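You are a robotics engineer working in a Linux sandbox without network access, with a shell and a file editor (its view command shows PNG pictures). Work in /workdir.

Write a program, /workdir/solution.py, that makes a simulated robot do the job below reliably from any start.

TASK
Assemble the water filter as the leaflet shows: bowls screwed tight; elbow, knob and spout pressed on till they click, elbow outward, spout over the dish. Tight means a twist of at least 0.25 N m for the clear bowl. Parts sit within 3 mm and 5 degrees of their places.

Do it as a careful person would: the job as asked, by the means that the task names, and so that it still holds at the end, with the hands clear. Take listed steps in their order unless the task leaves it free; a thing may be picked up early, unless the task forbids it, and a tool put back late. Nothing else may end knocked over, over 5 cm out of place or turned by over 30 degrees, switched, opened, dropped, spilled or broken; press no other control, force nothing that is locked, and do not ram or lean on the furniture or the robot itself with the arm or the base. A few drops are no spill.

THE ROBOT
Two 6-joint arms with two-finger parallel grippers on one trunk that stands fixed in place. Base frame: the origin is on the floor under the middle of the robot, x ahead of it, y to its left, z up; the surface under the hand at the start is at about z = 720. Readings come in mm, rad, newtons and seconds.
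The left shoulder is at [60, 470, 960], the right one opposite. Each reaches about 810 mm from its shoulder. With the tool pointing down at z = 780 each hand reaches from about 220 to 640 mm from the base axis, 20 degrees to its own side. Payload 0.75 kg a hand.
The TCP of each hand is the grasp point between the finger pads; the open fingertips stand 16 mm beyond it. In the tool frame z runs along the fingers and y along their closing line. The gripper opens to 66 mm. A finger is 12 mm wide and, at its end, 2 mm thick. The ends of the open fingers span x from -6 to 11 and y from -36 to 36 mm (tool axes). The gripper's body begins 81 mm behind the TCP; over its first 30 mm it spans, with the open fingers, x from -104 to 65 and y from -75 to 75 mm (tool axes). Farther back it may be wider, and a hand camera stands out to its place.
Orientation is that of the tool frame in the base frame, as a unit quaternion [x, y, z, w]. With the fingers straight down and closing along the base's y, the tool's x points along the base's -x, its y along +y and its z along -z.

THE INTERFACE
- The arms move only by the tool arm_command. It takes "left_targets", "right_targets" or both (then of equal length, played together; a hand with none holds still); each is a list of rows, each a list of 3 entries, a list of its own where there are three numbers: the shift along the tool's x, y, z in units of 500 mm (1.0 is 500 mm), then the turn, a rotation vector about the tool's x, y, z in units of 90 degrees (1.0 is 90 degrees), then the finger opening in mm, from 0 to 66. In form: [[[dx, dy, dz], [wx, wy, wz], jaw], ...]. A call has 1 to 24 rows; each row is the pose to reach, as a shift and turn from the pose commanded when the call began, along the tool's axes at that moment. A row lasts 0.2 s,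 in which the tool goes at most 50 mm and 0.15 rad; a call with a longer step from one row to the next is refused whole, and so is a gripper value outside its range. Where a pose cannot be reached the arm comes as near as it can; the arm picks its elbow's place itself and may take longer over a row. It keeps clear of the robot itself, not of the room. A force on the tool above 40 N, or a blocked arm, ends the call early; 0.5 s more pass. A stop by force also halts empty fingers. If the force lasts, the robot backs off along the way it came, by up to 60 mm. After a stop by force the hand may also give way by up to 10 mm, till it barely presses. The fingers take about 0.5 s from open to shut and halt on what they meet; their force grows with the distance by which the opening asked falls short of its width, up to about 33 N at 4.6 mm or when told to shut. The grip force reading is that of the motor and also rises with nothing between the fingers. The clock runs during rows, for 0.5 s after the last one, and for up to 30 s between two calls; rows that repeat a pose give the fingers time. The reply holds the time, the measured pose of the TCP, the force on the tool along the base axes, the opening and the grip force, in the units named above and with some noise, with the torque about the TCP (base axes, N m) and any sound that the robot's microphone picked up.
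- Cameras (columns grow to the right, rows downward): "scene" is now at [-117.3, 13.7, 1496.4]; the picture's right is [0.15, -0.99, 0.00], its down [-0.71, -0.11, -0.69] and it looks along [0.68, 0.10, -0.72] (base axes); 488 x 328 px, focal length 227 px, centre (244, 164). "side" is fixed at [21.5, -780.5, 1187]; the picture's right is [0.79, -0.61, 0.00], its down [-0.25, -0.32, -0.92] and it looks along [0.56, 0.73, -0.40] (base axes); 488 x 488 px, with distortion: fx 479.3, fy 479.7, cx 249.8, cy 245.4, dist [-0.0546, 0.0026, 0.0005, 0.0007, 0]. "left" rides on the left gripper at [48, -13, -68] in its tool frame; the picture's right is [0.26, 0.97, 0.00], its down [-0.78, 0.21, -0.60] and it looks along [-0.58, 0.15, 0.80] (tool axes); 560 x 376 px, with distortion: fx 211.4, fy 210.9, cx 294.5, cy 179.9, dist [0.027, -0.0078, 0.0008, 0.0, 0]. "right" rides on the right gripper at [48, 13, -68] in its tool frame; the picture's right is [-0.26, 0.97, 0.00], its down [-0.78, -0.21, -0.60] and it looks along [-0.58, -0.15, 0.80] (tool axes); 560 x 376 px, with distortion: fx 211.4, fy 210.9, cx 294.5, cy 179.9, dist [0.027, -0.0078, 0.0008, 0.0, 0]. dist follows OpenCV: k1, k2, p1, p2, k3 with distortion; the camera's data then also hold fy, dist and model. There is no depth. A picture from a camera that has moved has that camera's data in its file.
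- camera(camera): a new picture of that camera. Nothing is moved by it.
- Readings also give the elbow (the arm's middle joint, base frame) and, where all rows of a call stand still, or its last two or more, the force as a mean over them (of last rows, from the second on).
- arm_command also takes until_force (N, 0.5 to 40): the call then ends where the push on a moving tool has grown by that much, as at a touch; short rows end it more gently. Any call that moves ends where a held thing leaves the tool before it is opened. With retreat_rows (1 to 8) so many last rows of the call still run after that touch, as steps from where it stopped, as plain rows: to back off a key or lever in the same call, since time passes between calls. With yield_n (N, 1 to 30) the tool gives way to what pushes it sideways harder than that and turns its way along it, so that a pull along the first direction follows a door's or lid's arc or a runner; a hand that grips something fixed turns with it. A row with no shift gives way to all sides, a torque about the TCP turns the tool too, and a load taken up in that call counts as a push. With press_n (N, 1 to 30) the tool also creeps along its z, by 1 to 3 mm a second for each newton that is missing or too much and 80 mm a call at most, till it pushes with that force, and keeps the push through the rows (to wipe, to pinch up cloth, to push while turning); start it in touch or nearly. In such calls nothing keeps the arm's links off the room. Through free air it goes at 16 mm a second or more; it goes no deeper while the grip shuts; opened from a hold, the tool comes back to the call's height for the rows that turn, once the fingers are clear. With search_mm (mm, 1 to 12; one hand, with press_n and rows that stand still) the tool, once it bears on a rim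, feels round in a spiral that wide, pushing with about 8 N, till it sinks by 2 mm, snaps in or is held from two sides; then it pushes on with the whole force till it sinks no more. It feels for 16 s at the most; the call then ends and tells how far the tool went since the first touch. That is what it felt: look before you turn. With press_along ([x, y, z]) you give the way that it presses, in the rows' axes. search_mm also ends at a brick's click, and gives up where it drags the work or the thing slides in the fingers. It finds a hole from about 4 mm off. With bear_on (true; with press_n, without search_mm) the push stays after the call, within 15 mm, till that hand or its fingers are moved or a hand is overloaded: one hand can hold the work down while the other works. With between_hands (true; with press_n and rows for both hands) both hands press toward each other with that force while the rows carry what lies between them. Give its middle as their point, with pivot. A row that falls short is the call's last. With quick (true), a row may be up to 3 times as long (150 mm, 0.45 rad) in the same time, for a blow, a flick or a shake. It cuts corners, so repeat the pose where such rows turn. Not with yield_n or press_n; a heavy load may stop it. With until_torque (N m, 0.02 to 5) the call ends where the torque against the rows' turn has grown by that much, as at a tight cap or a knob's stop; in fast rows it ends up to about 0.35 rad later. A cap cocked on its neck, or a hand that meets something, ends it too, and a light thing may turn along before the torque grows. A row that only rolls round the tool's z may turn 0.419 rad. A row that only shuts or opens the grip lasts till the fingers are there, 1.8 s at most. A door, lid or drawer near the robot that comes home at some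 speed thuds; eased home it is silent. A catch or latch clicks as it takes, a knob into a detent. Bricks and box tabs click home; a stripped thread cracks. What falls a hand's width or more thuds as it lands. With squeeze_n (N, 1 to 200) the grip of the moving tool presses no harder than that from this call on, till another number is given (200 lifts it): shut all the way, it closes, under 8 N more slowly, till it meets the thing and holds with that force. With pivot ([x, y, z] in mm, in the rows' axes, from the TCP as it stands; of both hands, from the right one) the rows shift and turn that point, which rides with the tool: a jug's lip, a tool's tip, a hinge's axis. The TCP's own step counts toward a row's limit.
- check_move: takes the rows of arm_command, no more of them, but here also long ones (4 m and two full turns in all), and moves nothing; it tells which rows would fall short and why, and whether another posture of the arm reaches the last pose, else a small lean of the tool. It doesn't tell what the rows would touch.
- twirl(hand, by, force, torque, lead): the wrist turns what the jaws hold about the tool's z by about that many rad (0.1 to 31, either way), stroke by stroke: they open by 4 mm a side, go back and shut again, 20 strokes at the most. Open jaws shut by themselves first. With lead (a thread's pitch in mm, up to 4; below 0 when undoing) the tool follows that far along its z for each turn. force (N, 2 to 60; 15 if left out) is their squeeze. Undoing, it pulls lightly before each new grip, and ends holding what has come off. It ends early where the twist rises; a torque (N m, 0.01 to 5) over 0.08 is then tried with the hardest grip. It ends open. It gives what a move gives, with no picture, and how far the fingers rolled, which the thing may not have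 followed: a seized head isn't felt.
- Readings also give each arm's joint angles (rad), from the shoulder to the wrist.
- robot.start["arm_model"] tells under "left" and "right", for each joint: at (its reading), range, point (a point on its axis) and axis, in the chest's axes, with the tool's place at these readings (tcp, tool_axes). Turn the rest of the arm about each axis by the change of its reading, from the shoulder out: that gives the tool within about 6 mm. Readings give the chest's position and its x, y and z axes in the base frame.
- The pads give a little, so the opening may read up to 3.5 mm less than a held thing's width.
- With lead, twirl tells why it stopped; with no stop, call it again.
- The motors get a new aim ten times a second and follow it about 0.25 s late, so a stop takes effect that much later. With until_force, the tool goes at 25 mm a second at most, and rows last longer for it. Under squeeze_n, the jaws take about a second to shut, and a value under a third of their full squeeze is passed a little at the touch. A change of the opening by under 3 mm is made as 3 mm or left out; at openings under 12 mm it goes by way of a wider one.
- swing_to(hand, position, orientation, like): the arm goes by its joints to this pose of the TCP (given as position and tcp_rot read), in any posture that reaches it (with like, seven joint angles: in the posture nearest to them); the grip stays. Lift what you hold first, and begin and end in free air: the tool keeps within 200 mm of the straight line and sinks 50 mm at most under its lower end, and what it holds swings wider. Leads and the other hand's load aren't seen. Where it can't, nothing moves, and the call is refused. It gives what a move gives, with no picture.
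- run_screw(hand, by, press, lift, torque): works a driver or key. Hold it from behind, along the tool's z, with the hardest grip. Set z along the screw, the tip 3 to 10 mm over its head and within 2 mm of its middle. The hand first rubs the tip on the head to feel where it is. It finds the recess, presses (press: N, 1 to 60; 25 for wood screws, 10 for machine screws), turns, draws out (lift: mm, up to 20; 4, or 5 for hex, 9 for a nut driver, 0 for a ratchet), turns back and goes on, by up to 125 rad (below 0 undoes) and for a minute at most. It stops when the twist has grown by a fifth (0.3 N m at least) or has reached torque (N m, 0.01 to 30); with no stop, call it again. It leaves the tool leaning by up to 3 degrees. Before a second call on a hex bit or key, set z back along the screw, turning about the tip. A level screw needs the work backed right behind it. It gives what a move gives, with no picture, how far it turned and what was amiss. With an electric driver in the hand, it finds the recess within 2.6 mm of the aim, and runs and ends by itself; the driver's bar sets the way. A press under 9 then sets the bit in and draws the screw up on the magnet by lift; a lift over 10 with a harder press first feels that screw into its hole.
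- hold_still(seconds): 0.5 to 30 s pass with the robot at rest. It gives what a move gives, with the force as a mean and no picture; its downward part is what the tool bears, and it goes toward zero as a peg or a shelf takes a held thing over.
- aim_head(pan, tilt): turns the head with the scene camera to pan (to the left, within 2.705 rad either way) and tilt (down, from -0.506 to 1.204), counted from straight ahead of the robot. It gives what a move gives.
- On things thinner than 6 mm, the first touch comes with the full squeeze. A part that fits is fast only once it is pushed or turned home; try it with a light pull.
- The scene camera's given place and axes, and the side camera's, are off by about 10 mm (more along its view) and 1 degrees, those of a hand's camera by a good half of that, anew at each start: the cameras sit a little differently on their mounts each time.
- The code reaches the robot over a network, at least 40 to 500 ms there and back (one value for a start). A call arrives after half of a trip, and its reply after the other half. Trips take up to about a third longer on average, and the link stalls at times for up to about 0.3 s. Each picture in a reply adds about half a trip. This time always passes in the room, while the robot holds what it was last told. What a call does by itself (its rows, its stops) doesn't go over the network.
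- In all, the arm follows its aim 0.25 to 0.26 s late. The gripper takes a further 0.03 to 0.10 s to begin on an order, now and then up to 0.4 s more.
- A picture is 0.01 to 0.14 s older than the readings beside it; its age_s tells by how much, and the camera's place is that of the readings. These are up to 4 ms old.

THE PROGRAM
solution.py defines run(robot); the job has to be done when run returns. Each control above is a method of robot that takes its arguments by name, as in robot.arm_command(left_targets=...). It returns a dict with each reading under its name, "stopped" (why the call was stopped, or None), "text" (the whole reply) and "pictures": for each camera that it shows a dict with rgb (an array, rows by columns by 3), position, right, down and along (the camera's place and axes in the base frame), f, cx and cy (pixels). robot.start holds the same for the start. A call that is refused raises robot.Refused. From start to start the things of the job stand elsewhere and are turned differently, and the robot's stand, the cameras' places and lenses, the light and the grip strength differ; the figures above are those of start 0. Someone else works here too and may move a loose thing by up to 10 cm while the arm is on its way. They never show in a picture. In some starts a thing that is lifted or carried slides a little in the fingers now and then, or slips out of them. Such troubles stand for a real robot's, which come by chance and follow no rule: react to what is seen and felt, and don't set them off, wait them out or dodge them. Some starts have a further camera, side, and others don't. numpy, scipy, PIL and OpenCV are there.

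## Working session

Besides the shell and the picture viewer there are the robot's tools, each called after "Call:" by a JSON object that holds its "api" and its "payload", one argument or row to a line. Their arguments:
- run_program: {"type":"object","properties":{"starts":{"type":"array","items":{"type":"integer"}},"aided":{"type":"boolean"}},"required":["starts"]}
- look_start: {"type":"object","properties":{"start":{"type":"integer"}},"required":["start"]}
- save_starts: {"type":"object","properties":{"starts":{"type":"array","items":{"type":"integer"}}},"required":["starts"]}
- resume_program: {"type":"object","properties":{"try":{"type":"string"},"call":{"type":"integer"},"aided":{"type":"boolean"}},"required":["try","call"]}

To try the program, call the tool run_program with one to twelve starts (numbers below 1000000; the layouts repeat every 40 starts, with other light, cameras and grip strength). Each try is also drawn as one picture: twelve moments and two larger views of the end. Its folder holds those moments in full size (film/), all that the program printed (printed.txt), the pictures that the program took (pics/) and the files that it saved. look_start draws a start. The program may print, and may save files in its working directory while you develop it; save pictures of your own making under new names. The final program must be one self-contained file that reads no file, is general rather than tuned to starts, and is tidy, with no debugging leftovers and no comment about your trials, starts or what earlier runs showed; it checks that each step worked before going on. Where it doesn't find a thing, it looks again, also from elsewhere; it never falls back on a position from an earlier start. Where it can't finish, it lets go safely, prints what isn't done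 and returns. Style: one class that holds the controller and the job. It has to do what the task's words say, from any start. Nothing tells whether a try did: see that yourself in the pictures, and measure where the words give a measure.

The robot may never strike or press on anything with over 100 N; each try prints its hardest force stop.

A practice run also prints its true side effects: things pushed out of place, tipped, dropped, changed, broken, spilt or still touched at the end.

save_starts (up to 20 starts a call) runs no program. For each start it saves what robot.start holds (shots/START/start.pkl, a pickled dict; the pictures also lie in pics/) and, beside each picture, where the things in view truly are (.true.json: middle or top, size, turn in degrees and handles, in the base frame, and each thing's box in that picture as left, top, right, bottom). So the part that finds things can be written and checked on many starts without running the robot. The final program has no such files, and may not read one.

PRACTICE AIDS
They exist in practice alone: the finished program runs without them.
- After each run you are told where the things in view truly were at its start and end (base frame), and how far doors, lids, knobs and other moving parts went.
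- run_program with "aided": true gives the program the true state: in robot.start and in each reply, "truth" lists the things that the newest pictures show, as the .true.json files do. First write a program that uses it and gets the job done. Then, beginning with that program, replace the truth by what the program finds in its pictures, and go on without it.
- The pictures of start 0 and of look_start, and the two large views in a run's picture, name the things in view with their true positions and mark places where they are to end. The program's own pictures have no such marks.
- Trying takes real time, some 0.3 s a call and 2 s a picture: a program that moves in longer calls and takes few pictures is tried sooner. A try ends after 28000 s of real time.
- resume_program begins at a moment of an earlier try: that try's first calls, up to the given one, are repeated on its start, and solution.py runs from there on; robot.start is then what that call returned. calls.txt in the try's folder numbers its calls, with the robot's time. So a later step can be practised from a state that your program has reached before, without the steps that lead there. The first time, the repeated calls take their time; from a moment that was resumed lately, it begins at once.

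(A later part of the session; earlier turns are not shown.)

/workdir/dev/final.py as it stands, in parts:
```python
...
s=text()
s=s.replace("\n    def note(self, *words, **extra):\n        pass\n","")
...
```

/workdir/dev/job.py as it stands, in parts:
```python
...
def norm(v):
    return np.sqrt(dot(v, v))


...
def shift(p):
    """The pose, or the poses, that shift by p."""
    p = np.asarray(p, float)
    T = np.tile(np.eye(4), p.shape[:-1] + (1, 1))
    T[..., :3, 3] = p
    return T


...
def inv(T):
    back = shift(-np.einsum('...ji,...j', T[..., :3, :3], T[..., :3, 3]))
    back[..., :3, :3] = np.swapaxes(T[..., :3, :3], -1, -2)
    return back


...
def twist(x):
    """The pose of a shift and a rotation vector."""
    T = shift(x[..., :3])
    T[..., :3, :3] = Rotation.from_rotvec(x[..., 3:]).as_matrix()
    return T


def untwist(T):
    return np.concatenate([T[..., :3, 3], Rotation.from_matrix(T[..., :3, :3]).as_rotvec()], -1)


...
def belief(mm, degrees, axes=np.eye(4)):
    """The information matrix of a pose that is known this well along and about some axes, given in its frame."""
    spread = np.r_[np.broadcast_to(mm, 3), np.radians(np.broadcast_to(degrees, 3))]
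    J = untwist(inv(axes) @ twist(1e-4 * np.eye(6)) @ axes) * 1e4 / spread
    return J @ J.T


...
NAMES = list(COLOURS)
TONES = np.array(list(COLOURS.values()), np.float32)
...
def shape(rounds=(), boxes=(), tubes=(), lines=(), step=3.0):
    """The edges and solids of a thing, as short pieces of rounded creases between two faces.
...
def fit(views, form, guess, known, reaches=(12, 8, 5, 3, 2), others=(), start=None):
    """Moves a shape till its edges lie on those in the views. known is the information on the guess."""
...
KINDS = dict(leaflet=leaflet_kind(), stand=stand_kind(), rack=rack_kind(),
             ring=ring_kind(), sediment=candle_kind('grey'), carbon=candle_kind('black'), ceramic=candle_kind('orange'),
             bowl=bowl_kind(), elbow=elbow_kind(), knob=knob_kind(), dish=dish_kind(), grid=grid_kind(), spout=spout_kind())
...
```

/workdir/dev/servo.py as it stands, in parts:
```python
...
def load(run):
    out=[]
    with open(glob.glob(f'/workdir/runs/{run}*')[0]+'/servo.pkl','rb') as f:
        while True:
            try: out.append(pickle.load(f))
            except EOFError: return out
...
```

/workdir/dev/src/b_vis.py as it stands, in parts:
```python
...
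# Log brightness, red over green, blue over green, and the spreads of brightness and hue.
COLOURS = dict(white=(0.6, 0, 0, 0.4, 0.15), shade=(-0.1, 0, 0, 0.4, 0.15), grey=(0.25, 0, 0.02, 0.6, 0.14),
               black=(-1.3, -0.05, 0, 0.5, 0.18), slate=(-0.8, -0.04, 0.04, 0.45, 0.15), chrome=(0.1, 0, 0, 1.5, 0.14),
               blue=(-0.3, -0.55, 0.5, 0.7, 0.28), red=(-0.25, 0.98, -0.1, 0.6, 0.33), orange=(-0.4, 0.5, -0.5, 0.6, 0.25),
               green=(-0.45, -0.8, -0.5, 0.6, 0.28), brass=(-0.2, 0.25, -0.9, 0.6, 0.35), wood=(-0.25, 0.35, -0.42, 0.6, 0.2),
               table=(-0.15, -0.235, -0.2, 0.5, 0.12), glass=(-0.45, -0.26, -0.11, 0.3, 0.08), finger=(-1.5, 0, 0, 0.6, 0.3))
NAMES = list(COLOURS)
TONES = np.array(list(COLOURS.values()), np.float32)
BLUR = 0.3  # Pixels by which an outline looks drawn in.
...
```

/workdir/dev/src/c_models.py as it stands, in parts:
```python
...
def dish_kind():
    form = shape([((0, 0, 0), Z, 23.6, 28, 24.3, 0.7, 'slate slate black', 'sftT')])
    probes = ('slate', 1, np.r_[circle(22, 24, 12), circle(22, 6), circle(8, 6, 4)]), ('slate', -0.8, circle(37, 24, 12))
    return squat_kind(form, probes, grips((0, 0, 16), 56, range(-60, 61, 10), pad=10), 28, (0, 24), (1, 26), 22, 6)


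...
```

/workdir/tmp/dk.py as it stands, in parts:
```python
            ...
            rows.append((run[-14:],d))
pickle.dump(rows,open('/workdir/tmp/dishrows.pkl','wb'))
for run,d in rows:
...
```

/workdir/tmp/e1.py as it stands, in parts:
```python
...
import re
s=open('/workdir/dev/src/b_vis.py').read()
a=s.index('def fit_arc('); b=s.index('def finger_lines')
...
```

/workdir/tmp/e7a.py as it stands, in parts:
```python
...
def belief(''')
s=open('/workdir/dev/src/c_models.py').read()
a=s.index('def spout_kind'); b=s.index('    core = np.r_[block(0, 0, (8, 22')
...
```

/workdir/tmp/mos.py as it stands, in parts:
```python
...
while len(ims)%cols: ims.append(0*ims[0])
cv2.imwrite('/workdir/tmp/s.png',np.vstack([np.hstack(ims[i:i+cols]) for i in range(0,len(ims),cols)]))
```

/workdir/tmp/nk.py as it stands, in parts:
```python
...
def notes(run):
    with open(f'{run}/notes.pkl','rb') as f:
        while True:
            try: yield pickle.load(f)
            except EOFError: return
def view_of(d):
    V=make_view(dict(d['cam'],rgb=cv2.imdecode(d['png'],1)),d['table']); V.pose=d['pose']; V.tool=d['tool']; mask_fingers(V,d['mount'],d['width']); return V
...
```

```bash
cd /workdir && cat > tmp/dk2.py <<'EOF'
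import sys; sys.path.insert(0,'/workdir/tmp')
from nk import *
import job
rows=pickle.load(open('/workdir/tmp/dishrows.pkl','rb'))
def run_all(label):
    print(label)
    for run,d in rows:
        w=d['words']
        if w[0]!='close' or ('2019' not in run and '15' not in run): continue
        V=view_of(d); k=KINDS['dish']; e=np.array(w[4])/[1,1,1,57,57,57]
        g=d['fit']@inv(twist(e))
        known=belief((10,10,1.5),(1.5,1.5,10),inv(g)@shift(g[:3,3]))
        rs=[fit([V],k.form,g,known,r) for r in ((14,8,5,3,2),(6,3,2),(4,3,2))]
        r2=fit([V],k.form,rs[0].pose,known,(6,3,2))
        print(run,round(w[2],2),[(round(r.share,2),(r.pose-g)[:3,3].round(1).tolist()) for r in rs+[r2]])
run_all('as is')
for v in ((-0.65,-0.04,0.04,0.5,0.15),(-0.6,-0.04,0.04,0.45,0.12),(-0.6,-0.04,0.04,0.35,0.12)):
    job.TONES[NAMES.index('slate')]=v
    run_all(v)
EOF
python3 tmp/dk2.py; python3 tmp/mos.py 1.6 2 074_start2019:666,721 2>/dev/null; cat tmp/mos.py
```

```text
as is
ns/074_start15 0.72 [(np.float64(0.72), [0.6, 0.5, 0.3]), (np.float64(0.73), [0.6, 0.5, 0.3]), (np.float64(0.73), [0.6, 0.5, 0.2]), (np.float64(0.73), [0.6, 0.5, 0.4])]
ns/074_start15 0.63 [(np.float64(0.61), [0.0, 0.3, -0.2]), (np.float64(0.62), [0.1, 0.3, -0.2]), (np.float64(0.62), [0.1, 0.3, -0.3]), (np.float64(0.65), [0.1, 0.3, -0.3])]
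/074_start2019 0.34 [(np.float64(0.34), [0.9, -2.7, -0.3]), (np.float64(0.5), [1.0, -0.1, 0.5]), (np.float64(0.44), [1.0, -0.1, 0.3]), (np.float64(0.47), [1.1, -2.6, -0.6])]
/074_start2019 0.45 [(np.float64(0.45), [-0.3, -0.3, 0.8]), (np.float64(0.44), [-0.4, -0.0, 1.3]), (np.float64(0.43), [-0.3, -0.1, 1.0]), (np.float64(0.42), [-0.4, -0.1, 1.6])]
/074_start2019 0.34 [(np.float64(0.47), [0.9, -2.5, 1.2]), (np.float64(0.31), [0.3, 0.1, 0.8]), (np.float64(0.36), [0.4, 0.1, 0.9]), (np.float64(0.6), [1.5, -1.7, 2.4])]
/074_start2019 0.37 [(np.float64(0.37), [-0.6, -1.8, -0.7]), (np.float64(0.34), [-1.3, 1.0, -0.6]), (np.float64(0.44), [-0.9, 1.4, -0.4]), (np.float64(0.39), [-0.7, -1.7, -0.9])]
/074_start2019 0.33 [(np.float64(0.33), [0.0, 0.2, 1.1]), (np.float64(0.36), [0.1, 0.1, 0.9]), (np.float64(0.34), [0.1, 0.2, 0.9]), (np.float64(0.35), [-0.2, 0.3, 1.4])]
/074_start2019 0.62 [(np.float64(0.62), [1.7, -0.2, 0.7]), (np.float64(0.67), [1.7, -0.3, 0.7]), (np.float64(0.59), [1.8, -0.2, 0.5]), (np.float64(0.62), [1.6, -0.2, 1.0])]
/074_start2019 0.71 [(np.float64(0.67), [-0.6, 0.1, 1.4]), (np.float64(0.66), [-0.7, 0.1, 1.5]), (np.float64(0.56), [-0.3, -0.2, 1.1]), (np.float64(0.73), [-0.6, 0.1, 2.2])]
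(-0.65, -0.04, 0.04, 0.5, 0.15)
ns/074_start15 0.72 [(np.float64(0.77), [0.6, 0.5, 0.6]), (np.float64(0.78), [0.6, 0.5, 0.6]), (np.float64(0.75), [0.6, 0.5, 0.5]), (np.float64(0.77), [0.6, 0.4, 0.7])]
ns/074_start15 0.63 [(np.float64(0.61), [-0.1, 0.2, 0.0]), (np.float64(0.58), [0.0, 0.3, -0.2]), (np.float64(0.62), [0.1, 0.3, -0.3]), (np.float64(0.64), [0.1, 0.2, -0.2])]
/074_start2019 0.34 [(np.float64(0.7), [1.5, 0.2, -0.4]), (np.float64(0.72), [1.6, 0.2, -0.6]), (np.float64(0.74), [1.3, 0.3, 0.2]), (np.float64(0.75), [1.6, 0.1, -0.6])]
/074_start2019 0.45 [(np.float64(0.5), [0.6, -3.5, 0.9]), (np.float64(0.52), [0.6, -3.4, 1.0]), (np.float64(0.37), [-0.4, 0.2, 1.0]), (np.float64(0.56), [0.9, -2.8, 1.5])]
/074_start2019 0.34 [(np.float64(0.47), [1.2, -2.8, 1.1]), (np.float64(0.47), [0.8, -2.3, 0.8]), (np.float64(0.26), [0.2, -0.2, 0.8]), (np.float64(0.54), [1.4, -1.6, 2.3])]
/074_start2019 0.37 [(np.float64(0.55), [0.1, -1.4, -0.2]), (np.float64(0.72), [0.5, -0.2, 0.8]), (np.float64(0.79), [0.6, -0.3, 0.8]), (np.float64(0.54), [0.4, -1.1, -0.4])]
/074_start2019 0.33 [(np.float64(0.45), [0.4, -2.9, 0.8]), (np.float64(0.45), [0.4, -3.0, 0.9]), (np.float64(0.44), [0.3, -2.7, 1.1]), (np.float64(0.53), [0.6, -2.2, 1.9])]
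/074_start2019 0.62 [(np.float64(0.7), [1.7, -0.4, 0.5]), (np.float64(0.7), [1.7, -0.4, 0.6]), (np.float64(0.68), [1.7, -0.3, 0.6]), (np.float64(0.69), [1.6, -0.2, 1.2])]
/074_start2019 0.71 [(np.float64(0.69), [-0.5, 0.1, 1.1]), (np.float64(0.62), [-0.5, 0.1, 1.2]), (np.float64(0.55), [-0.4, -0.0, 1.4]), (np.float64(0.75), [-0.6, 0.2, 2.3])]
(-0.6, -0.04, 0.04, 0.45, 0.12)
ns/074_start15 0.72 [(np.float64(0.77), [0.5, 0.5, 0.7]), (np.float64(0.77), [0.5, 0.5, 0.7]), (np.float64(0.77), [0.5, 0.5, 0.8]), (np.float64(0.77), [0.6, 0.5, 0.9])]
ns/074_start15 0.63 [(np.float64(0.66), [-0.7, 0.3, 0.9]), (np.float64(0.66), [-0.7, 0.2, 0.8]), (np.float64(0.66), [-0.5, 0.2, 0.7]), (np.float64(0.7), [-0.5, 0.3, 0.8])]
/074_start2019 0.34 [(np.float64(0.88), [1.8, 0.0, -0.6]), (np.float64(0.88), [1.8, 0.0, -0.7]), (np.float64(0.73), [1.6, 0.1, -0.6]), (np.float64(0.72), [1.8, 0.1, -0.9])]
/074_start2019 0.45 [(np.float64(0.54), [0.6, -3.6, 0.8]), (np.float64(0.5), [0.7, -3.4, 1.0]), (np.float64(0.27), [0.0, 0.3, 0.7]), (np.float64(0.56), [0.9, -3.0, 1.5])]
/074_start2019 0.34 [(np.float64(0.5), [1.4, -2.8, 1.3]), (np.float64(0.41), [0.8, -2.4, 0.8]), (np.float64(0.33), [0.3, -0.7, 1.6]), (np.float64(0.58), [1.6, -1.9, 2.2])]
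/074_start2019 0.37 [(np.float64(0.8), [0.7, -0.5, 0.7]), (np.float64(0.79), [0.7, -0.5, 0.6]), (np.float64(0.8), [0.6, -0.4, 0.7]), (np.float64(0.79), [0.7, -0.4, 1.1])]
/074_start2019 0.33 [(np.float64(0.43), [0.4, -3.0, 0.8]), (np.float64(0.48), [0.4, -2.6, 1.3]), (np.float64(0.46), [0.4, -2.6, 1.2]), (np.float64(0.51), [0.6, -2.1, 2.0])]
/074_start2019 0.62 [(np.float64(0.71), [1.7, -0.3, 0.9]), (np.float64(0.7), [1.7, -0.4, 0.6]), (np.float64(0.67), [1.7, -0.3, 0.6]), (np.float64(0.71), [1.4, -0.1, 1.7])]
/074_start2019 0.71 [(np.float64(0.67), [-0.5, 0.1, 1.3]), (np.float64(0.62), [-0.5, 0.1, 1.3]), (np.float64(0.58), [-0.2, -0.1, 1.0]), (np.float64(0.75), [-0.5, 0.2, 2.2])]
(-0.6, -0.04, 0.04, 0.35, 0.12)
ns/074_start15 0.72 [(np.float64(0.77), [0.5, 0.5, 0.8]), (np.float64(0.76), [0.5, 0.5, 0.8]), (np.float64(0.77), [0.5, 0.6, 0.8]), (np.float64(0.75), [0.6, 0.5, 0.9])]
ns/074_start15 0.63 [(np.float64(0.64), [-0.7, 0.3, 0.9]), (np.float64(0.64), [-0.7, 0.3, 0.9]), (np.float64(0.67), [-0.7, 0.2, 0.9]), (np.float64(0.7), [-0.5, 0.4, 0.8])]
/074_start2019 0.34 [(np.float64(0.77), [1.5, 0.1, -0.3]), (np.float64(0.72), [1.1, 0.2, 0.7]), (np.float64(0.68), [1.0, 0.2, 0.9]), (np.float64(0.74), [1.5, 0.2, -0.3])]
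/074_start2019 0.45 [(np.float64(0.51), [0.6, -3.4, 1.1]), (np.float64(0.51), [0.7, -3.4, 1.0]), (np.float64(0.29), [-0.3, 0.0, 0.7]), (np.float64(0.56), [0.9, -2.7, 1.9])]
/074_start2019 0.34 [(np.float64(0.45), [1.2, -2.8, 1.1]), (np.float64(0.41), [0.9, -2.3, 0.9]), (np.float64(0.29), [0.3, -0.6, 1.7]), (np.float64(0.54), [1.4, -2.0, 2.0])]
/074_start2019 0.37 [(np.float64(0.63), [0.2, -1.7, -0.2]), (np.float64(0.73), [0.6, -0.3, 1.5]), (np.float64(0.76), [0.5, -0.4, 0.7]), (np.float64(0.55), [0.4, -1.1, -0.5])]
/074_start2019 0.33 [(np.float64(0.39), [0.4, -3.0, 0.8]), (np.float64(0.39), [0.4, -3.0, 0.8]), (np.float64(0.39), [0.4, -2.8, 1.0]), (np.float64(0.45), [0.6, -2.0, 2.0])]
/074_start2019 0.62 [(np.float64(0.7), [1.7, -0.2, 0.9]), (np.float64(0.69), [1.7, -0.3, 0.5]), (np.float64(0.68), [1.7, -0.3, 0.5]), (np.float64(0.71), [1.4, -0.1, 1.7])]
/074_start2019 0.71 [(np.float64(0.62), [-0.5, 0.1, 1.2]), (np.float64(0.64), [-0.7, 0.1, 1.2]), (np.float64(0.58), [-0.2, -0.2, 0.9]), (np.float64(0.73), [-0.6, 0.2, 2.3])]
import cv2,glob,sys,numpy as np
# mos.py scale cols run:num_tag ...
sc,cols=float(sys.argv[1]),int(sys.argv[2]); ims=[]
for a in sys.argv[3:]:
    run,sel=a.split(':')
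    for s in sel.split(','):
        n,_,tag=s.partition('_'); f=sorted(glob.glob(f'/workdir/runs/{run}/ov/{int(n):04d}_{tag}*'))[-1]
        im=cv2.resize(cv2.imread(f),None,fx=sc,fy=sc,interpolation=cv2.INTER_AREA); cv2.putText(im,run[9:]+' '+f.split('/')[-1][:-4],(4,16),0,.55,(0,255,255),1); ims.append(im)
while len(ims)%cols: ims.append(0*ims[0])
cv2.imwrite('/workdir/tmp/s.png',np.vstack([np.hstack(ims[i:i+cols]) for i in range(0,len(ims),cols)]))
```

```bash
cd /workdir && cat > tmp/dk3.py <<'EOF'
import sys; sys.path.insert(0,'/workdir/tmp')
from nk import *
import job
rows=[]
for run in sorted(glob.glob('/workdir/runs/0[567]*')):
    if not os.path.exists(run+'/notes.pkl'): continue
    try:
      for d in notes(run):
        w=d['words']
        if w[0] in('close','held','inspect') and w[1]=='dish' and w[2]>0.3 and d['fit'][2,2]>0.9: rows.append((run[-14:],d,view_of(d)))
    except Exception as e: print(run,e)
print(len(rows))
k=KINDS['dish']
job.NAMES.append('lead'); job.TONES=np.vstack([job.TONES,job.TONES[NAMES.index('slate')]])
form=shape([((0, 0, 0), Z, 23.6, 28, 24.3, 0.7, 'slate lead black', 'sftT')])
for v in ((-0.8,-0.04,0.04,0.45,0.15),(-0.65,-0.04,0.04,0.5,0.13),(-0.6,-0.04,0.04,0.45,0.12),(-0.55,-0.04,0.04,0.4,0.12),(-0.55,-0.04,0.04,0.4,0.1)):
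    job.TONES[-1]=v; out={}
    for run,d,V in rows:
        w=d['words']; g=d['fit']@inv(twist(np.array(w[4])/[1,1,1,57,57,57]))
        if w[0]=='close': known,re=belief((10,10,1.5),(1.5,1.5,10),inv(g)@shift(g[:3,3])),(14,8,5,3,2)
        elif w[0]=='held': g=d['fit']; known,re=belief((3,3,3),(1.5,1.5,3)),(4,3,2)
        else: known,re=belief((1,1,4),(1.5,1.5,10)),(6,4,3,2)
        r=fit([V],form,g,known,re); e=untwist(inv(d['fit'])@r.pose)
        out.setdefault(w[0],[]).append([r.share,norm(e[:2]),e[2]])
    print(v)
    for key,A in out.items(): print('  ',key,len(A),np.percentile(A,[0,5,25,50,95],axis=0).T.round(2).tolist())
EOF
python3 tmp/dk3.py
```

```text
316
(-0.8, -0.04, 0.04, 0.45, 0.15)
   close 149 [[0.34, 0.51, 0.76, 0.83, 0.93], [0.0, 0.0, 0.01, 0.03, 0.64], [-2.93, -0.71, -0.02, -0.0, 0.29]]
   held 134 [[0.65, 0.7, 0.77, 0.84, 0.93], [0.0, 0.01, 0.02, 0.04, 0.13], [-0.19, -0.06, -0.01, 0.0, 0.07]]
   inspect 33 [[0.44, 0.52, 0.6, 0.73, 0.87], [0.0, 0.05, 0.22, 0.62, 1.23], [-0.0, 0.01, 0.44, 2.02, 4.27]]
(-0.65, -0.04, 0.04, 0.5, 0.13)
   close 149 [[0.35, 0.68, 0.81, 0.86, 0.94], [0.0, 0.01, 0.02, 0.05, 0.8], [-3.0, -0.47, -0.02, 0.02, 0.47]]
   held 134 [[0.64, 0.71, 0.79, 0.85, 0.96], [0.0, 0.01, 0.02, 0.04, 0.13], [-0.23, -0.07, -0.03, 0.0, 0.09]]
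   inspect 33 [[0.56, 0.6, 0.67, 0.75, 0.87], [0.01, 0.03, 0.18, 0.59, 1.16], [-0.0, 0.01, 0.42, 1.77, 3.79]]
(-0.6, -0.04, 0.04, 0.45, 0.12)
   close 149 [[0.34, 0.68, 0.81, 0.86, 0.94], [0.0, 0.01, 0.02, 0.04, 0.8], [-3.08, -0.53, -0.02, 0.02, 0.47]]
   held 134 [[0.51, 0.71, 0.79, 0.85, 0.96], [0.01, 0.01, 0.03, 0.04, 0.14], [-0.24, -0.08, -0.03, -0.0, 0.11]]
   inspect 33 [[0.56, 0.61, 0.69, 0.76, 0.88], [0.02, 0.03, 0.18, 0.59, 1.15], [0.01, 0.02, 0.42, 1.76, 3.78]]
(-0.55, -0.04, 0.04, 0.4, 0.12)
   close 149 [[0.33, 0.69, 0.81, 0.86, 0.94], [0.0, 0.01, 0.02, 0.05, 0.81], [-3.09, -0.74, -0.02, 0.02, 0.5]]
   held 134 [[0.62, 0.72, 0.79, 0.85, 0.96], [0.0, 0.01, 0.03, 0.05, 0.15], [-0.24, -0.1, -0.04, -0.0, 0.11]]
   inspect 33 [[0.56, 0.63, 0.7, 0.76, 0.88], [0.02, 0.04, 0.18, 0.6, 1.15], [0.01, 0.03, 0.42, 1.76, 3.77]]
(-0.55, -0.04, 0.04, 0.4, 0.1)
   close 149 [[0.33, 0.7, 0.81, 0.87, 0.95], [0.0, 0.01, 0.02, 0.05, 0.83], [-3.09, -0.61, -0.02, 0.02, 0.52]]
   held 134 [[0.61, 0.72, 0.8, 0.85, 0.96], [0.0, 0.01, 0.02, 0.05, 0.16], [-0.23, -0.09, -0.04, -0.0, 0.12]]
   inspect 33 [[0.56, 0.63, 0.7, 0.77, 0.88], [0.02, 0.04, 0.18, 0.6, 1.16], [0.01, 0.02, 0.43, 1.76, 3.77]]
```

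```bash
cd /workdir && python3 - <<'EOF'
import re
p='dev/src/b_vis.py'; s=open(p).read()
a=s.index('COLOURS = dict('); b=s.index('NAMES = list')
new='''COLOURS = dict(white=(0.6, 0, 0, 0.4, 0.15), shade=(-0.1, 0, 0, 0.4, 0.15), grey=(0.25, 0, 0.02, 0.6, 0.14),
               black=(-1.3, -0.05, 0, 0.5, 0.18), slate=(-0.8, -0.04, 0.04, 0.45, 0.15), chrome=(0.1, 0, 0, 1.5, 0.14),
               blue=(-0.3, -0.55, 0.5, 0.7, 0.28), red=(-0.25, 0.98, -0.1, 0.6, 0.33), orange=(-0.4, 0.5, -0.5, 0.6, 0.25),
               green=(-0.45, -0.8, -0.5, 0.6, 0.28), brass=(-0.2, 0.25, -0.9, 0.6, 0.35), wood=(-0.25, 0.35, -0.42, 0.6, 0.2),
               table=(-0.15, -0.235, -0.2, 0.5, 0.12), glass=(-0.45, -0.26, -0.11, 0.3, 0.08), finger=(-1.5, 0, 0, 0.6, 0.3),
               pewter=(-0.58, -0.04, 0.04, 0.45, 0.12))
'''
open(p,'w').write(s[:a]+new+s[b:])
p='dev/src/c_models.py'; s=open(p).read()
assert "'slate slate black'" in s
open(p,'w').write(s.replace("'slate slate black'","'slate pewter black'"))
EOF
python3 dev/build.py; python3 dev/final.py; cp solution.py tmp/final_075.py; rm -rf runs/063_* runs/06[0-2]_* runs/069_* runs/07[0-3]_*
```

```text
2146 lines
unused local plan cost
unused local plan cost
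unused global _
2115 lines; longest 130 ; >130: 0
```

```bash
cd /workdir && cat dev/src/a_geo.py dev/src/d_robot.py
```

```text
"""Assembles the water filter with two soft arms and the cameras on their hands.

Lengths are in mm and angles in rad. A pose is a 4 x 4 matrix in the robot's base frame.
"""
from contextlib import suppress
from functools import lru_cache
from itertools import permutations, product
from types import SimpleNamespace as NS

import cv2
import numpy as np
from scipy.sparse.csgraph import dijkstra
from scipy.spatial.transform import Rotation

cv2.setNumThreads(1)
X, Y, Z = np.eye(3)
TABLE = 720.0


# ---------------------------------------------------------------- geometry

def dot(a, b):
    return np.einsum('...i,...i', a, b)


def norm(v):
    return np.sqrt(dot(v, v))


def unit(v):
    v = np.asarray(v, float)
    return v / np.maximum(norm(v), 1e-9)[..., None]


def cross(a, b):
    return a[..., [1, 2, 0]] * b[..., [2, 0, 1]] - a[..., [2, 0, 1]] * b[..., [1, 2, 0]]


def shift(p):
    """The pose, or the poses, that shift by p."""
    p = np.asarray(p, float)
    T = np.tile(np.eye(4), p.shape[:-1] + (1, 1))
    T[..., :3, 3] = p
    return T


def spin(axis, angle):
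    """The pose, or the poses, that turn about axis 0, 1 or 2."""
    T = np.tile(np.eye(4), np.shape(angle) + (1, 1))
    i, j = (axis + 1) % 3, (axis + 2) % 3
    T[..., i, i] = T[..., j, j] = np.cos(angle)
    T[..., j, i] = np.sin(angle)
    T[..., i, j] = -T[..., j, i]
    return T


def frame(origin, z, x):
    """The pose with this origin and z axis whose x axis comes nearest to x."""
    z = unit(z)
    y = unit(cross(z, np.asarray(x, float)))
    T = shift(origin + 0 * y)
    T[..., :3, :3] = np.stack(np.broadcast_arrays(cross(y, z), y, z), -1)
    return T


def inv(T):
    back = shift(-np.einsum('...ji,...j', T[..., :3, :3], T[..., :3, 3]))
    back[..., :3, :3] = np.swapaxes(T[..., :3, :3], -1, -2)
    return back


def carry(T, points):
    """Points of a frame, seen from outside of it."""
    origin = T[..., :3, 3] if np.ndim(points) == 1 else T[..., None, :3, 3]
    return np.asarray(points, float) @ np.swapaxes(T[..., :3, :3], -1, -2) + origin


def twist(x):
    """The pose of a shift and a rotation vector."""
    T = shift(x[..., :3])
    T[..., :3, :3] = Rotation.from_rotvec(x[..., 3:]).as_matrix()
    return T


def untwist(T):
    return np.concatenate([T[..., :3, 3], Rotation.from_matrix(T[..., :3, :3]).as_rotvec()], -1)


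def angle(a, b):
    return np.arccos(np.clip(dot(unit(a), unit(b)), -1, 1))


def yaw_of(T):
    return np.arctan2(T[1, 0], T[0, 0])


def belief(mm, degrees, axes=np.eye(4)):
    """The information matrix of a pose that is known this well along and about some axes, given in its frame."""
    spread = np.r_[np.broadcast_to(mm, 3), np.radians(np.broadcast_to(degrees, 3))]
    J = untwist(inv(axes) @ twist(1e-4 * np.eye(6)) @ axes) * 1e4 / spread
    return J @ J.T


def mesh(*ranges):
    """All combinations of the given values, one flat array for each range."""
    return [a.ravel() for a in np.meshgrid(*ranges, indexing='ij')]


# ---------------------------------------------------------------- the arms

SIDES = dict(left=1, right=-1)
LINKS = ((2, (0, 0, 0)), (1, (59.6, 0, 300)), (1, (0, 0, 300)), (2, (0, 0, 0)), (1, (0, 0, 0)), (2, (0, 0, 199.75)))
LOW = np.array([-2.0, -1.7, 0.5, -2.9, 0.25, -2.95])
HIGH = np.array([2.0, 1.2, 2.75, 2.9, 2.12, 2.95])
# How far each joint trails its aim: by itself, for each N m of weight, and the same two against its motion.
LAG = np.array([[0, 0, 5.5, 0], [6.5, -3.6, 7, 0.8], [0, -3.2, 5.5, 0], [0, 0, 1.5, 0], [-1.5, 0, 1.5, 0], [0, 0, 3, 0]]) * 1e-3
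GIVE = np.array([5.7, 5.7, 4.5, 15, 15, 30]) * 1e-3  # How far each joint gives for each N m.
ERROR_SPREAD = np.r_[8, 8, 8, np.radians([1.5, 2, 2, 4, 4, 4]), 0.7, 0.7, 0.7, np.radians([0.3, 0.3, 0.3])]


def links(root, q):
    """The frames at the far end of each link, for joint angles q."""
    T, frames = shift(root), []
    for j, (axis, length) in enumerate(LINKS):
        T = T @ spin(axis, q[..., j]) @ shift(length)
        frames.append(T)
    return frames


def joints_for(root, T):
    """The joint angles that give the tool poses T. Out of reach, the elbow comes out nearly straight."""
    wrist = T[..., :3, 3] - T[..., :3, 2] * LINKS[5][1][2] - root
    (offset, _, upper), lower = LINKS[1][1], LINKS[2][1][2]
    kink, upper = np.arctan2(offset, upper), np.hypot(offset, upper)
    waist = np.arctan2(wrist[..., 1], wrist[..., 0])
    bend = np.arccos(np.clip((dot(wrist, wrist) - upper ** 2 - lower ** 2) / (2 * upper * lower), -1, 0.963))
    shoulder = angle(wrist, Z) - np.arctan2(lower * np.sin(bend), upper + lower * np.cos(bend)) - kink
    M = spin(1, -shoulder - bend - kink) @ spin(2, -waist) @ T
    return np.stack([waist, shoulder, bend + kink, np.arctan2(M[..., 1, 2], M[..., 0, 2]),
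                     np.arccos(np.clip(M[..., 2, 2], -1, 1)), np.arctan2(M[..., 2, 1], -M[..., 2, 0])], -1)


def leverage(q, point):
    """The torque on each joint for each N that pushes up at a point of the tool."""
    frames = links(np.zeros(3), q)
    pivots = np.array([np.zeros(3)] + [T[:3, 3] for T in frames[:-1]])
    return cross(np.array([T[:3, axis] for T, (axis, _) in zip(frames, LINKS)]), carry(frames[-1], point) - pivots)[:, 2] / 1000


def lag_terms(q, trend):
    """What each joint's lag depends on: the torque of the arm's weight and which way it last went."""
    frames = links(np.zeros(3), q)
    F = [T[..., :3, 3] for T in frames]
    masses = ((0.8, F[1] / 2), (0.7, (F[1] + F[2]) / 2), (0.9, 0.45 * F[5] + 0.55 * F[2]))
    torque = np.stack([sum(dot(frames[j][..., :3, LINKS[j][0]], cross(centre - F[min(j - 1, 2) if j else 0], -9.81e-3 * mass * Z))
                           for mass, centre in masses[max(0, min(j - 1, 2)):]) for j in range(6)], -1)
    return np.stack(np.broadcast_arrays(1.0, torque, trend, trend * np.abs(torque)), -1)


def pointing(place, heading, tilt, roll=0.0):
    """A tool pose that leans by tilt from straight down toward heading, the camera behind it."""
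    return shift(place) @ spin(2, heading) @ spin(1, np.pi - tilt) @ spin(2, roll)


class Trouble(Exception):
    """A step did not work out."""


class OutOfReach(Trouble):
    """The arm cannot get to where it was sent."""


class Blocked(Trouble):
    """The hand or its load met something unforeseen."""


class FilterAssembly:
    """The controller of the two arms and the job that they do."""

    def __init__(self, robot):
        self.robot, self.reply = robot, robot.start
        self.arms = [self.new_arm(name, side) for name, side in SIDES.items()]
        self.tables, self.sightings, self.base, self.things, self.unseen = {}, [], None, [], []
        self.table = self.last_arm = None
        self.random = np.random.default_rng(0)

    def new_arm(self, name, side):
        arm = NS(name=name, side=side, root=np.array([60, 470 * side, 960.0]), errors=np.zeros(15), jaw=66.0, load=None,
                 home=np.array([0.15 * side, -0.25, 1.95, 0, 1.35, 0]), adrift=True, trend=np.zeros(6),
                 lag=LAG.copy(), lag_info=np.tile(np.diag([1, 10, 4, 100.0]), (6, 1, 1)))
        arm.mount = arm.given_mount = inv(self.read_pose(arm)) @ camera_pose(self.reply['pictures'][name])
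        arm.aim = self.joints(arm)
        return arm

    # ------------------------------------------------------------ where the arms are

    def reading(self, arm, name):
        return np.array(self.reply[f'{arm.name}_{name}'], float)

    def read_pose(self, arm):
        return twist(np.r_[self.reading(arm, 'position'), Rotation.from_quat(self.reading(arm, 'tcp_rot')).as_rotvec()])

    def joints(self, arm):
        """The joint readings, from the tool's pose, which is read more finely than they are."""
        return joints_for(arm.root, self.read_pose(arm))

    def tool(self, arm, q=None, errors=None):
        """Where the tool truly is at these joint readings, or now."""
        q, errors = self.joints(arm) if q is None else q, arm.errors if errors is None else errors
        return links(arm.root + errors[:3], q + errors[3:9])[-1] @ twist(errors[9:])

    def solve(self, arm, T):
        """The joint readings that truly give the tool poses T."""
        return joints_for(arm.root + arm.errors[:3], T @ inv(twist(arm.errors[9:]))) - arm.errors[3:9]

    # ------------------------------------------------------------ moving

    def swing(self, arm, q):
        """Goes to q through free air and thereby learns the commanded pose anew."""
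        aim = q + dot(arm.lag, lag_terms(q, 0))
        T = links(arm.root, aim)[-1]
        with suppress(self.robot.Refused):
            self.reply = self.robot.swing_to(hand=arm.name, position=T[:3, 3].tolist(),
                                             orientation=Rotation.from_matrix(T[:3, :3]).as_quat().tolist())
            arm.aim, arm.adrift = aim, False

    def bearing(self, arm):
        """Where each joint stands in its band of friction, from -1 to 1."""
        if arm.adrift:
            return arm.trend
        q = self.joints(arm)
        middle, top = (dot(arm.lag, lag_terms(q, trend)) for trend in (0, 1))
        return np.clip((arm.aim - q - middle) / np.maximum(top - middle, 1e-3), -1, 1)

    def send(self, arm, aims, may_stop=False, **options):
        """Commands these joint angles, one row each. Tells why the arm stopped, if it was meant to feel its way."""
        self.last_arm = arm
        T = links(arm.root, np.r_[[arm.aim], aims])[-1]
        steps = untwist(inv(T[:-1]) @ T[1:])
        parts = np.maximum(norm(steps[:, :3]) / 48, norm(steps[:, 3:]) / 0.14).astype(int) + 1
        aims = np.concatenate([np.linspace(a, b, n + 1)[1:] for a, b, n in zip([arm.aim, *aims], aims, parts)])
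        for first in range(0, len(aims), 24):
            batch = aims[first:first + 24]
            steps = untwist(inv(links(arm.root, arm.aim)[-1]) @ links(arm.root, batch)[-1])
            rows = [[(step[:3] / 500).tolist(), (step[3:] / (np.pi / 2)).tolist(), float(arm.jaw)] for step in steps]
            self.reply = self.robot.arm_command(**{arm.name + '_targets': rows}, **options)
            arm.aim = batch[-1]
            self.listen(arm)
            if 'out of reach' in self.reply['text']:
                arm.aim, arm.adrift = self.joints(arm), True
                self.swing(arm, arm.aim)
                raise OutOfReach('the arm cannot go there')
            if self.reply['stopped']:
                arm.aim, arm.adrift = self.joints(arm), True
                if 'left the tool' in self.reply['stopped']:
                    raise Trouble('the load has slipped out of the fingers')
                if not (may_stop or options):
                    raise Blocked(self.reply['stopped'])
                return self.reply['stopped']
        return None

    def listen(self, arm):
        """A click tells that the part in this hand is fast, and a pop that the part nearest to it has come off again."""
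        heard = self.reply['text'].partition('heard:')[2]
        if arm.load and arm.load.thing.name in PRESS_FITS and ('snap' in heard or 'click' in heard):
            arm.load.thing.fast = True
        pressed_on = [thing for thing in self.things if thing.fast and thing.name in PRESS_FITS]
        if pressed_on and heard.rfind('pop') > max(heard.rfind('snap'), heard.rfind('click')):
            min(pressed_on, key=lambda thing: norm((thing.pose - self.tool(arm))[:2, 3])).fast = False

    def follow(self, arm, path, pace=40.0, afresh=False, **options):
        """Follows a fine path of joint readings, easing in and out and making up for sag and friction.

        Afresh, the aims come from the model of the lag alone; else they go on from the last aim.
        """
        path = np.r_[[self.joints(arm)], path]
        T = links(arm.root, path)[-1]
        steps = untwist(inv(T[:-1]) @ T[1:])
        effort = np.max([norm(steps[:, :3]) / pace, norm(steps[:, 3:]) / 0.11, np.abs(np.diff(path, axis=0)).max(1) / 0.13], 0)
        effort = np.r_[0, np.cumsum(effort + 1e-9)]
        count = int(effort[-1] + 3) if effort[-1] > 0.5 else 1
        speed = np.minimum(3, np.minimum(np.arange(count + 1), count + 1 - np.arange(count + 1)))
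        rows = np.stack([np.interp(np.cumsum(speed) / speed.sum() * effort[-1], effort, q) for q in path.T], 1)
        trends = [self.bearing(arm)]
        for step in np.diff(rows, axis=0):
            trends.append(np.clip(trends[-1] + step / 0.002, -1, 1))
        terms, arm.trend = lag_terms(rows, np.array(trends)), trends[-1]
        aims = rows + dot(arm.lag, terms)
        fade = np.minimum(np.arange(count)[:, None] / 3, 1) if afresh else 0
        stopped = self.send(arm, aims[1:] + (arm.aim - aims[0]) * (1 - fade), **options)
        if afresh and count > 4 and not (stopped or arm.adrift):
            arm.lag_info += terms[-1][:, :, None] * terms[-1][:, None]
            gain = np.linalg.solve(arm.lag_info, terms[-1][..., None])[..., 0]
            arm.lag += gain * np.clip(rows[-1] - self.joints(arm), -0.01, 0.01)[:, None]
        return stopped

    def glide(self, arm, goal, pace=15.0, **options):
        """Moves the tool straight to a pose."""
        return self.follow(arm, self.line(arm, self.tool(arm), goal), pace, **options)

    def settle(self, arm, goal, point, axis, across=0.6):
        """Brings a point that rides with the tool to its place at the goal, most exactly across the axis.

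        The big joints stick and slip, above all when they turn back, so small errors are left to the wrist.
        """
        weights = np.r_[np.diag([3.0, 3, 0.7]) @ frame(np.zeros(3), axis, axis[[1, 2, 0]] + 0.1)[:3, :3].T @ np.eye(3, 6),
                        50 * np.eye(3, 6, 3)]

        def error(q):
            T = self.tool(arm, q)
            return np.concatenate([carry(goal, point) - carry(T, point), untwist(goal @ inv(T))[..., 3:]], -1)

        for attempt in range(6):
            q = self.joints(arm)
            miss, wanted = error(q), self.solve(arm, goal) - q
            free = np.abs(wanted) > np.where(wanted * self.bearing(arm) > 0, [4, 3, 6, 0, 0, 0], [8, 6, 12, 0, 0, 0]) * 1e-3
            there = norm(cross(miss[:3], axis)) < across * (1 + attempt / 5) and not free[:3].any()
            if there or norm(self.reading(arm, 'wrist_force')) > 14:
                break
            J = weights @ (miss - error(q + 1e-4 * np.eye(6))).T * 1e4 * free
            self.follow(arm, [q + 0.85 * np.linalg.solve(J.T @ J + 400 * np.eye(6), J.T @ weights @ miss)])
        self.note('settled', attempt, error(self.joints(arm)) * [1, 1, 1, 57, 57, 57])

    def arrive(self, arm, goal, point, way, across=0.6):
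        """Comes to a pose along a way, stopping short at first so that no joint has to turn back."""
        self.glide(arm, shift(-3.5 * way) @ goal, 8)
        self.settle(arm, goal, point, way, across)

    def relax(self, arm):
        """Aims at where the arm is, so that it stops pushing."""
        q = self.joints(arm)
        self.send(arm, np.tile(q + dot(arm.lag, lag_terms(q, 0)), (2, 1)))

    def press(self, arm, force, rows, aside=np.zeros(3), **options):
        """Pushes straight down with this force, moving aside meanwhile."""
        aims = joints_for(arm.root, shift(np.linspace(0 * aside, aside, rows)) @ links(arm.root, arm.aim)[-1])
        self.send(arm, aims, press_n=force, press_along=(-self.tool(arm)[2, :3]).tolist(), **options)
        arm.adrift = True

    def push_till_click(self, arm):
        """Pushes the load straight down, ever harder, till it is fast.

        Each joint's aim leads by what that joint gives, so that no sideways force builds up.
        """
        start, top, lead = arm.aim, self.tool(arm)[2, 3], -GIVE * leverage(self.joints(arm), arm.load.pose[:3, 3])
        for force in (10, 18, 24, 29, 33, 35):
            if arm.load.thing.fast or self.tool(arm)[2, 3] < top - 14:
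                break
            more = np.clip(force - self.reading(arm, 'wrist_force')[2], 2, 10)
            if self.send(arm, arm.aim + np.minimum(np.arange(1, 6) / 3, 1)[:, None] * more * lead, may_stop=True):
                return
            self.note('push', force, self.reading(arm, 'wrist_force'), self.tool(arm)[:3, 3], arm.load.thing.fast)
        self.send(arm, np.linspace(arm.aim, start, 4)[1:])

    def twist_felt(self, arm):
        """The torque against a clockwise turn about the vertical."""
        return self.reading(arm, 'moment')[2]

    def line(self, arm, start, goal):
        """The joint readings along a straight way of the tool."""
        step = untwist(inv(start) @ goal)
        count = int(max(norm(step[:3]) / 6, norm(step[3:]) / 0.04)) + 1
        return self.solve(arm, start @ twist(np.linspace(0, 1, count + 1)[1:, None] * step))

    def set_jaw(self, arm, opening, rows=1, **options):
        arm.jaw = opening
        self.send(arm, np.tile(arm.aim, (rows, 1)), **options)

    # ------------------------------------------------------------ looking

    def look(self, camera):
        """A new view from a hand or, with None, from the head."""
        name = camera.name if camera else 'scene'
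        picture = self.robot.camera(camera=name)['pictures'][name]
        if name not in self.tables:
            self.tables[name] = table_colour(picture['rgb'])
        view = make_view(picture, self.tables[name])
        if camera:
            view.arm, view.width = camera, self.reading(camera, 'width')
            view.q = joints_for(camera.root, view.pose @ inv(camera.given_mount))
            view.tool = self.tool(camera, view.q)
            view.pose = view.tool @ camera.mount
            mask_fingers(view, camera.mount, view.width)
        return view

    def look_from(self, arm, q):
        """A view from this posture, or from as near to it as the arm comes."""
        with suppress(OutOfReach):
            self.travel(arm, q)
        return self.look(arm)

    def calibrate_mount(self, arm):
        """Finds the camera's true place on the hand from the outlines of the fingers."""
        views = []
        for opening in (20, 42, 66):
            self.set_jaw(arm, opening, 3)
            views.append(self.look(arm))
            views[-1].free[:], views[-1].pose = 1, np.eye(4)
        forms, known, results = [finger_shape(view.width) for view in views], belief((5, 5, 10), 0.7), []
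        for depth in (0, -14, 14):
            error = np.r_[0, 0, depth, 0, 0, 0.0]
            for reach in (45, 40, 30, 20, 14, 10, 6, 4, 3, 2):
                T, info, pull, hits = inv(arm.mount @ twist(error)), known, -known @ error, []
                for view, form in zip(views, forms):
                    edges = find_edges(view, form, T, reach)
                    miss, J = misses(view, edges, T)
                    slope = J[:, :3] @ T[:3, :3].T
                    J = -np.c_[slope, cross(carry(T, edges.points), slope)]
                    weighted = J.T * edges.weight / ((1 + (2 * miss / reach) ** 2) * (0.7 + 0.15 * reach)) ** 2
                    info, pull = info + weighted @ J, pull + weighted @ miss
                    hits += list((edges.weight > 0) & (np.abs(miss) < 1))
                error += np.linalg.solve(info, pull)
            results.append((np.mean(hits), error))
        share, error = max(results, key=lambda result: result[0])
        self.note('mount', arm.name, share, error * [1, 1, 1, 100, 100, 100])
        if share > 0.6:
            arm.mount = arm.mount @ twist(error)
        return share > 0.6

    def sight_base(self, view, result):
        """Adds a sighting of the base and refits the errors of both arms and the base's place to all."""
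        spread = 3 * np.linalg.inv(result.info + belief(50, 10)) + np.linalg.inv(belief(0.5, 0.12))
        self.sightings.append((view.arm.side, view.q, inv(view.arm.mount @ inv(view.pose) @ result.pose),
                               np.linalg.cholesky(np.linalg.inv(spread)).T))
        sides, q, seen, weights = map(np.array, zip(*self.sightings))

        def residuals(x):
            base, out = shift([x[0], x[1], TABLE]) @ spin(2, x[2]), np.zeros((len(q), 6))
            for arm, errors in zip(self.arms, x[3:].reshape(2, -1)):
                own = sides == arm.side
                if own.any():
                    out[own] = untwist(seen[own] @ inv(self.tool(arm, q[own], errors)) @ base)
            return dot(weights, out[:, None])

        x = np.r_[self.base[:2, 3], yaw_of(self.base), self.arms[0].errors, self.arms[1].errors]
        known = np.diag(np.r_[0, 0, 0, ERROR_SPREAD ** -2, ERROR_SPREAD ** -2])
        for scale in (100, 5, 3):
            miss = residuals(x)
            J = np.stack([1e4 * (residuals(x + 1e-4 * e) - miss).ravel() for e in np.eye(len(x))], 1)
            weighted = J.T * np.repeat(1 / (1 + dot(miss, miss) / scale ** 2), 6)
            x = x - np.linalg.solve(weighted @ J + known, weighted @ miss.ravel() + known @ x)
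        self.base = shift([x[0], x[1], TABLE]) @ spin(2, x[2])
        self.arms[0].errors, self.arms[1].errors = x[3:].reshape(2, -1)

    def spot_base(self, views):
        """Roughly where the base is."""
        for _, pose in best_of(match(chart(views), BASE, UPRIGHT, np.radians(np.arange(-30, 31, 3)), 1), 1):
            return pose
        raise Trouble('the base is nowhere to be seen')

    def calibrate_arm(self, arm):
        """Looks at the base from many postures, to learn how the arm's readings err."""
        targets = carry(self.base, block(0, np.arange(-90, 91, 10) + 40 * arm.side, DECK))
        good, tour = 0, self.viewpoints(arm, targets, 14)[::-1]
        while tour and good < 10:
            view = self.look_from(arm, tour.pop(int(np.argmin(norm(tour - self.joints(arm)))) if good else -1))
            if good < 3:
                starts = self.base @ shift(block(0 if good else (0, -30, 30), (0, -24, 24, -48, 48), 0))
                results = [fit([view], BASE.form, start, belief(15, 4), (24, 16, 10, 6, 4)) for start in starts]
                result = fit([view], BASE.form, max(results, key=lambda result: result.count).pose, belief(50, 10), (4, 3, 2))
            else:
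                result = fit([view], BASE.form, self.base, belief(15, 4), (14, 8, 5, 3, 2))
            self.note('view', arm.name, result.share, result.count, untwist(inv(self.base) @ result.pose) * [1, 1, 1, 57, 57, 57])
            if result.share > 0.65 and result.count > 120:
                self.sight_base(view, result)
                good += 1
        if good < 5:
            raise Trouble(f'the {arm.name} camera does not make out the base')
        self.note('errors', arm.name, arm.errors * np.repeat([1, 57, 57, 1, 57], 3), self.base[:3, 3])

    def overview(self, arm, vary=0.0):
        """Views of this arm's half of the table from high above, from varied places if asked."""
        views, arm.jaw = [], 66.0
        for x, y, z, heading, tilt in LOOKOUTS:
            change = vary * self.random.uniform((-0.04, -0.06, 0, 0, -0.1, -0.5), (0.04, 0, 0, 0, 0.1, 0.5))
            views.append(self.look_from(arm, self.solve(arm, pointing([x, y * arm.side, z], heading * arm.side, tilt)) + change))
        return views

    def calibrate(self):
        """Learns how the hands and their cameras truly lie. Returns views of the whole table."""
        self.sightings = []
        for arm in self.arms:
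            self.swing(arm, arm.home)
        self.base = self.spot_base([self.look(None)])
        self.unseen = [(UNSEEN, self.base)]
        views = []
        for arm in self.arms:
            self.calibrate_mount(arm)
            self.calibrate_arm(arm)
            views += self.overview(arm)
        for view in views:
            view.pose = self.tool(view.arm, view.q) @ view.arm.mount
        return views

    def note(self, *words, **extra):
        pass
```

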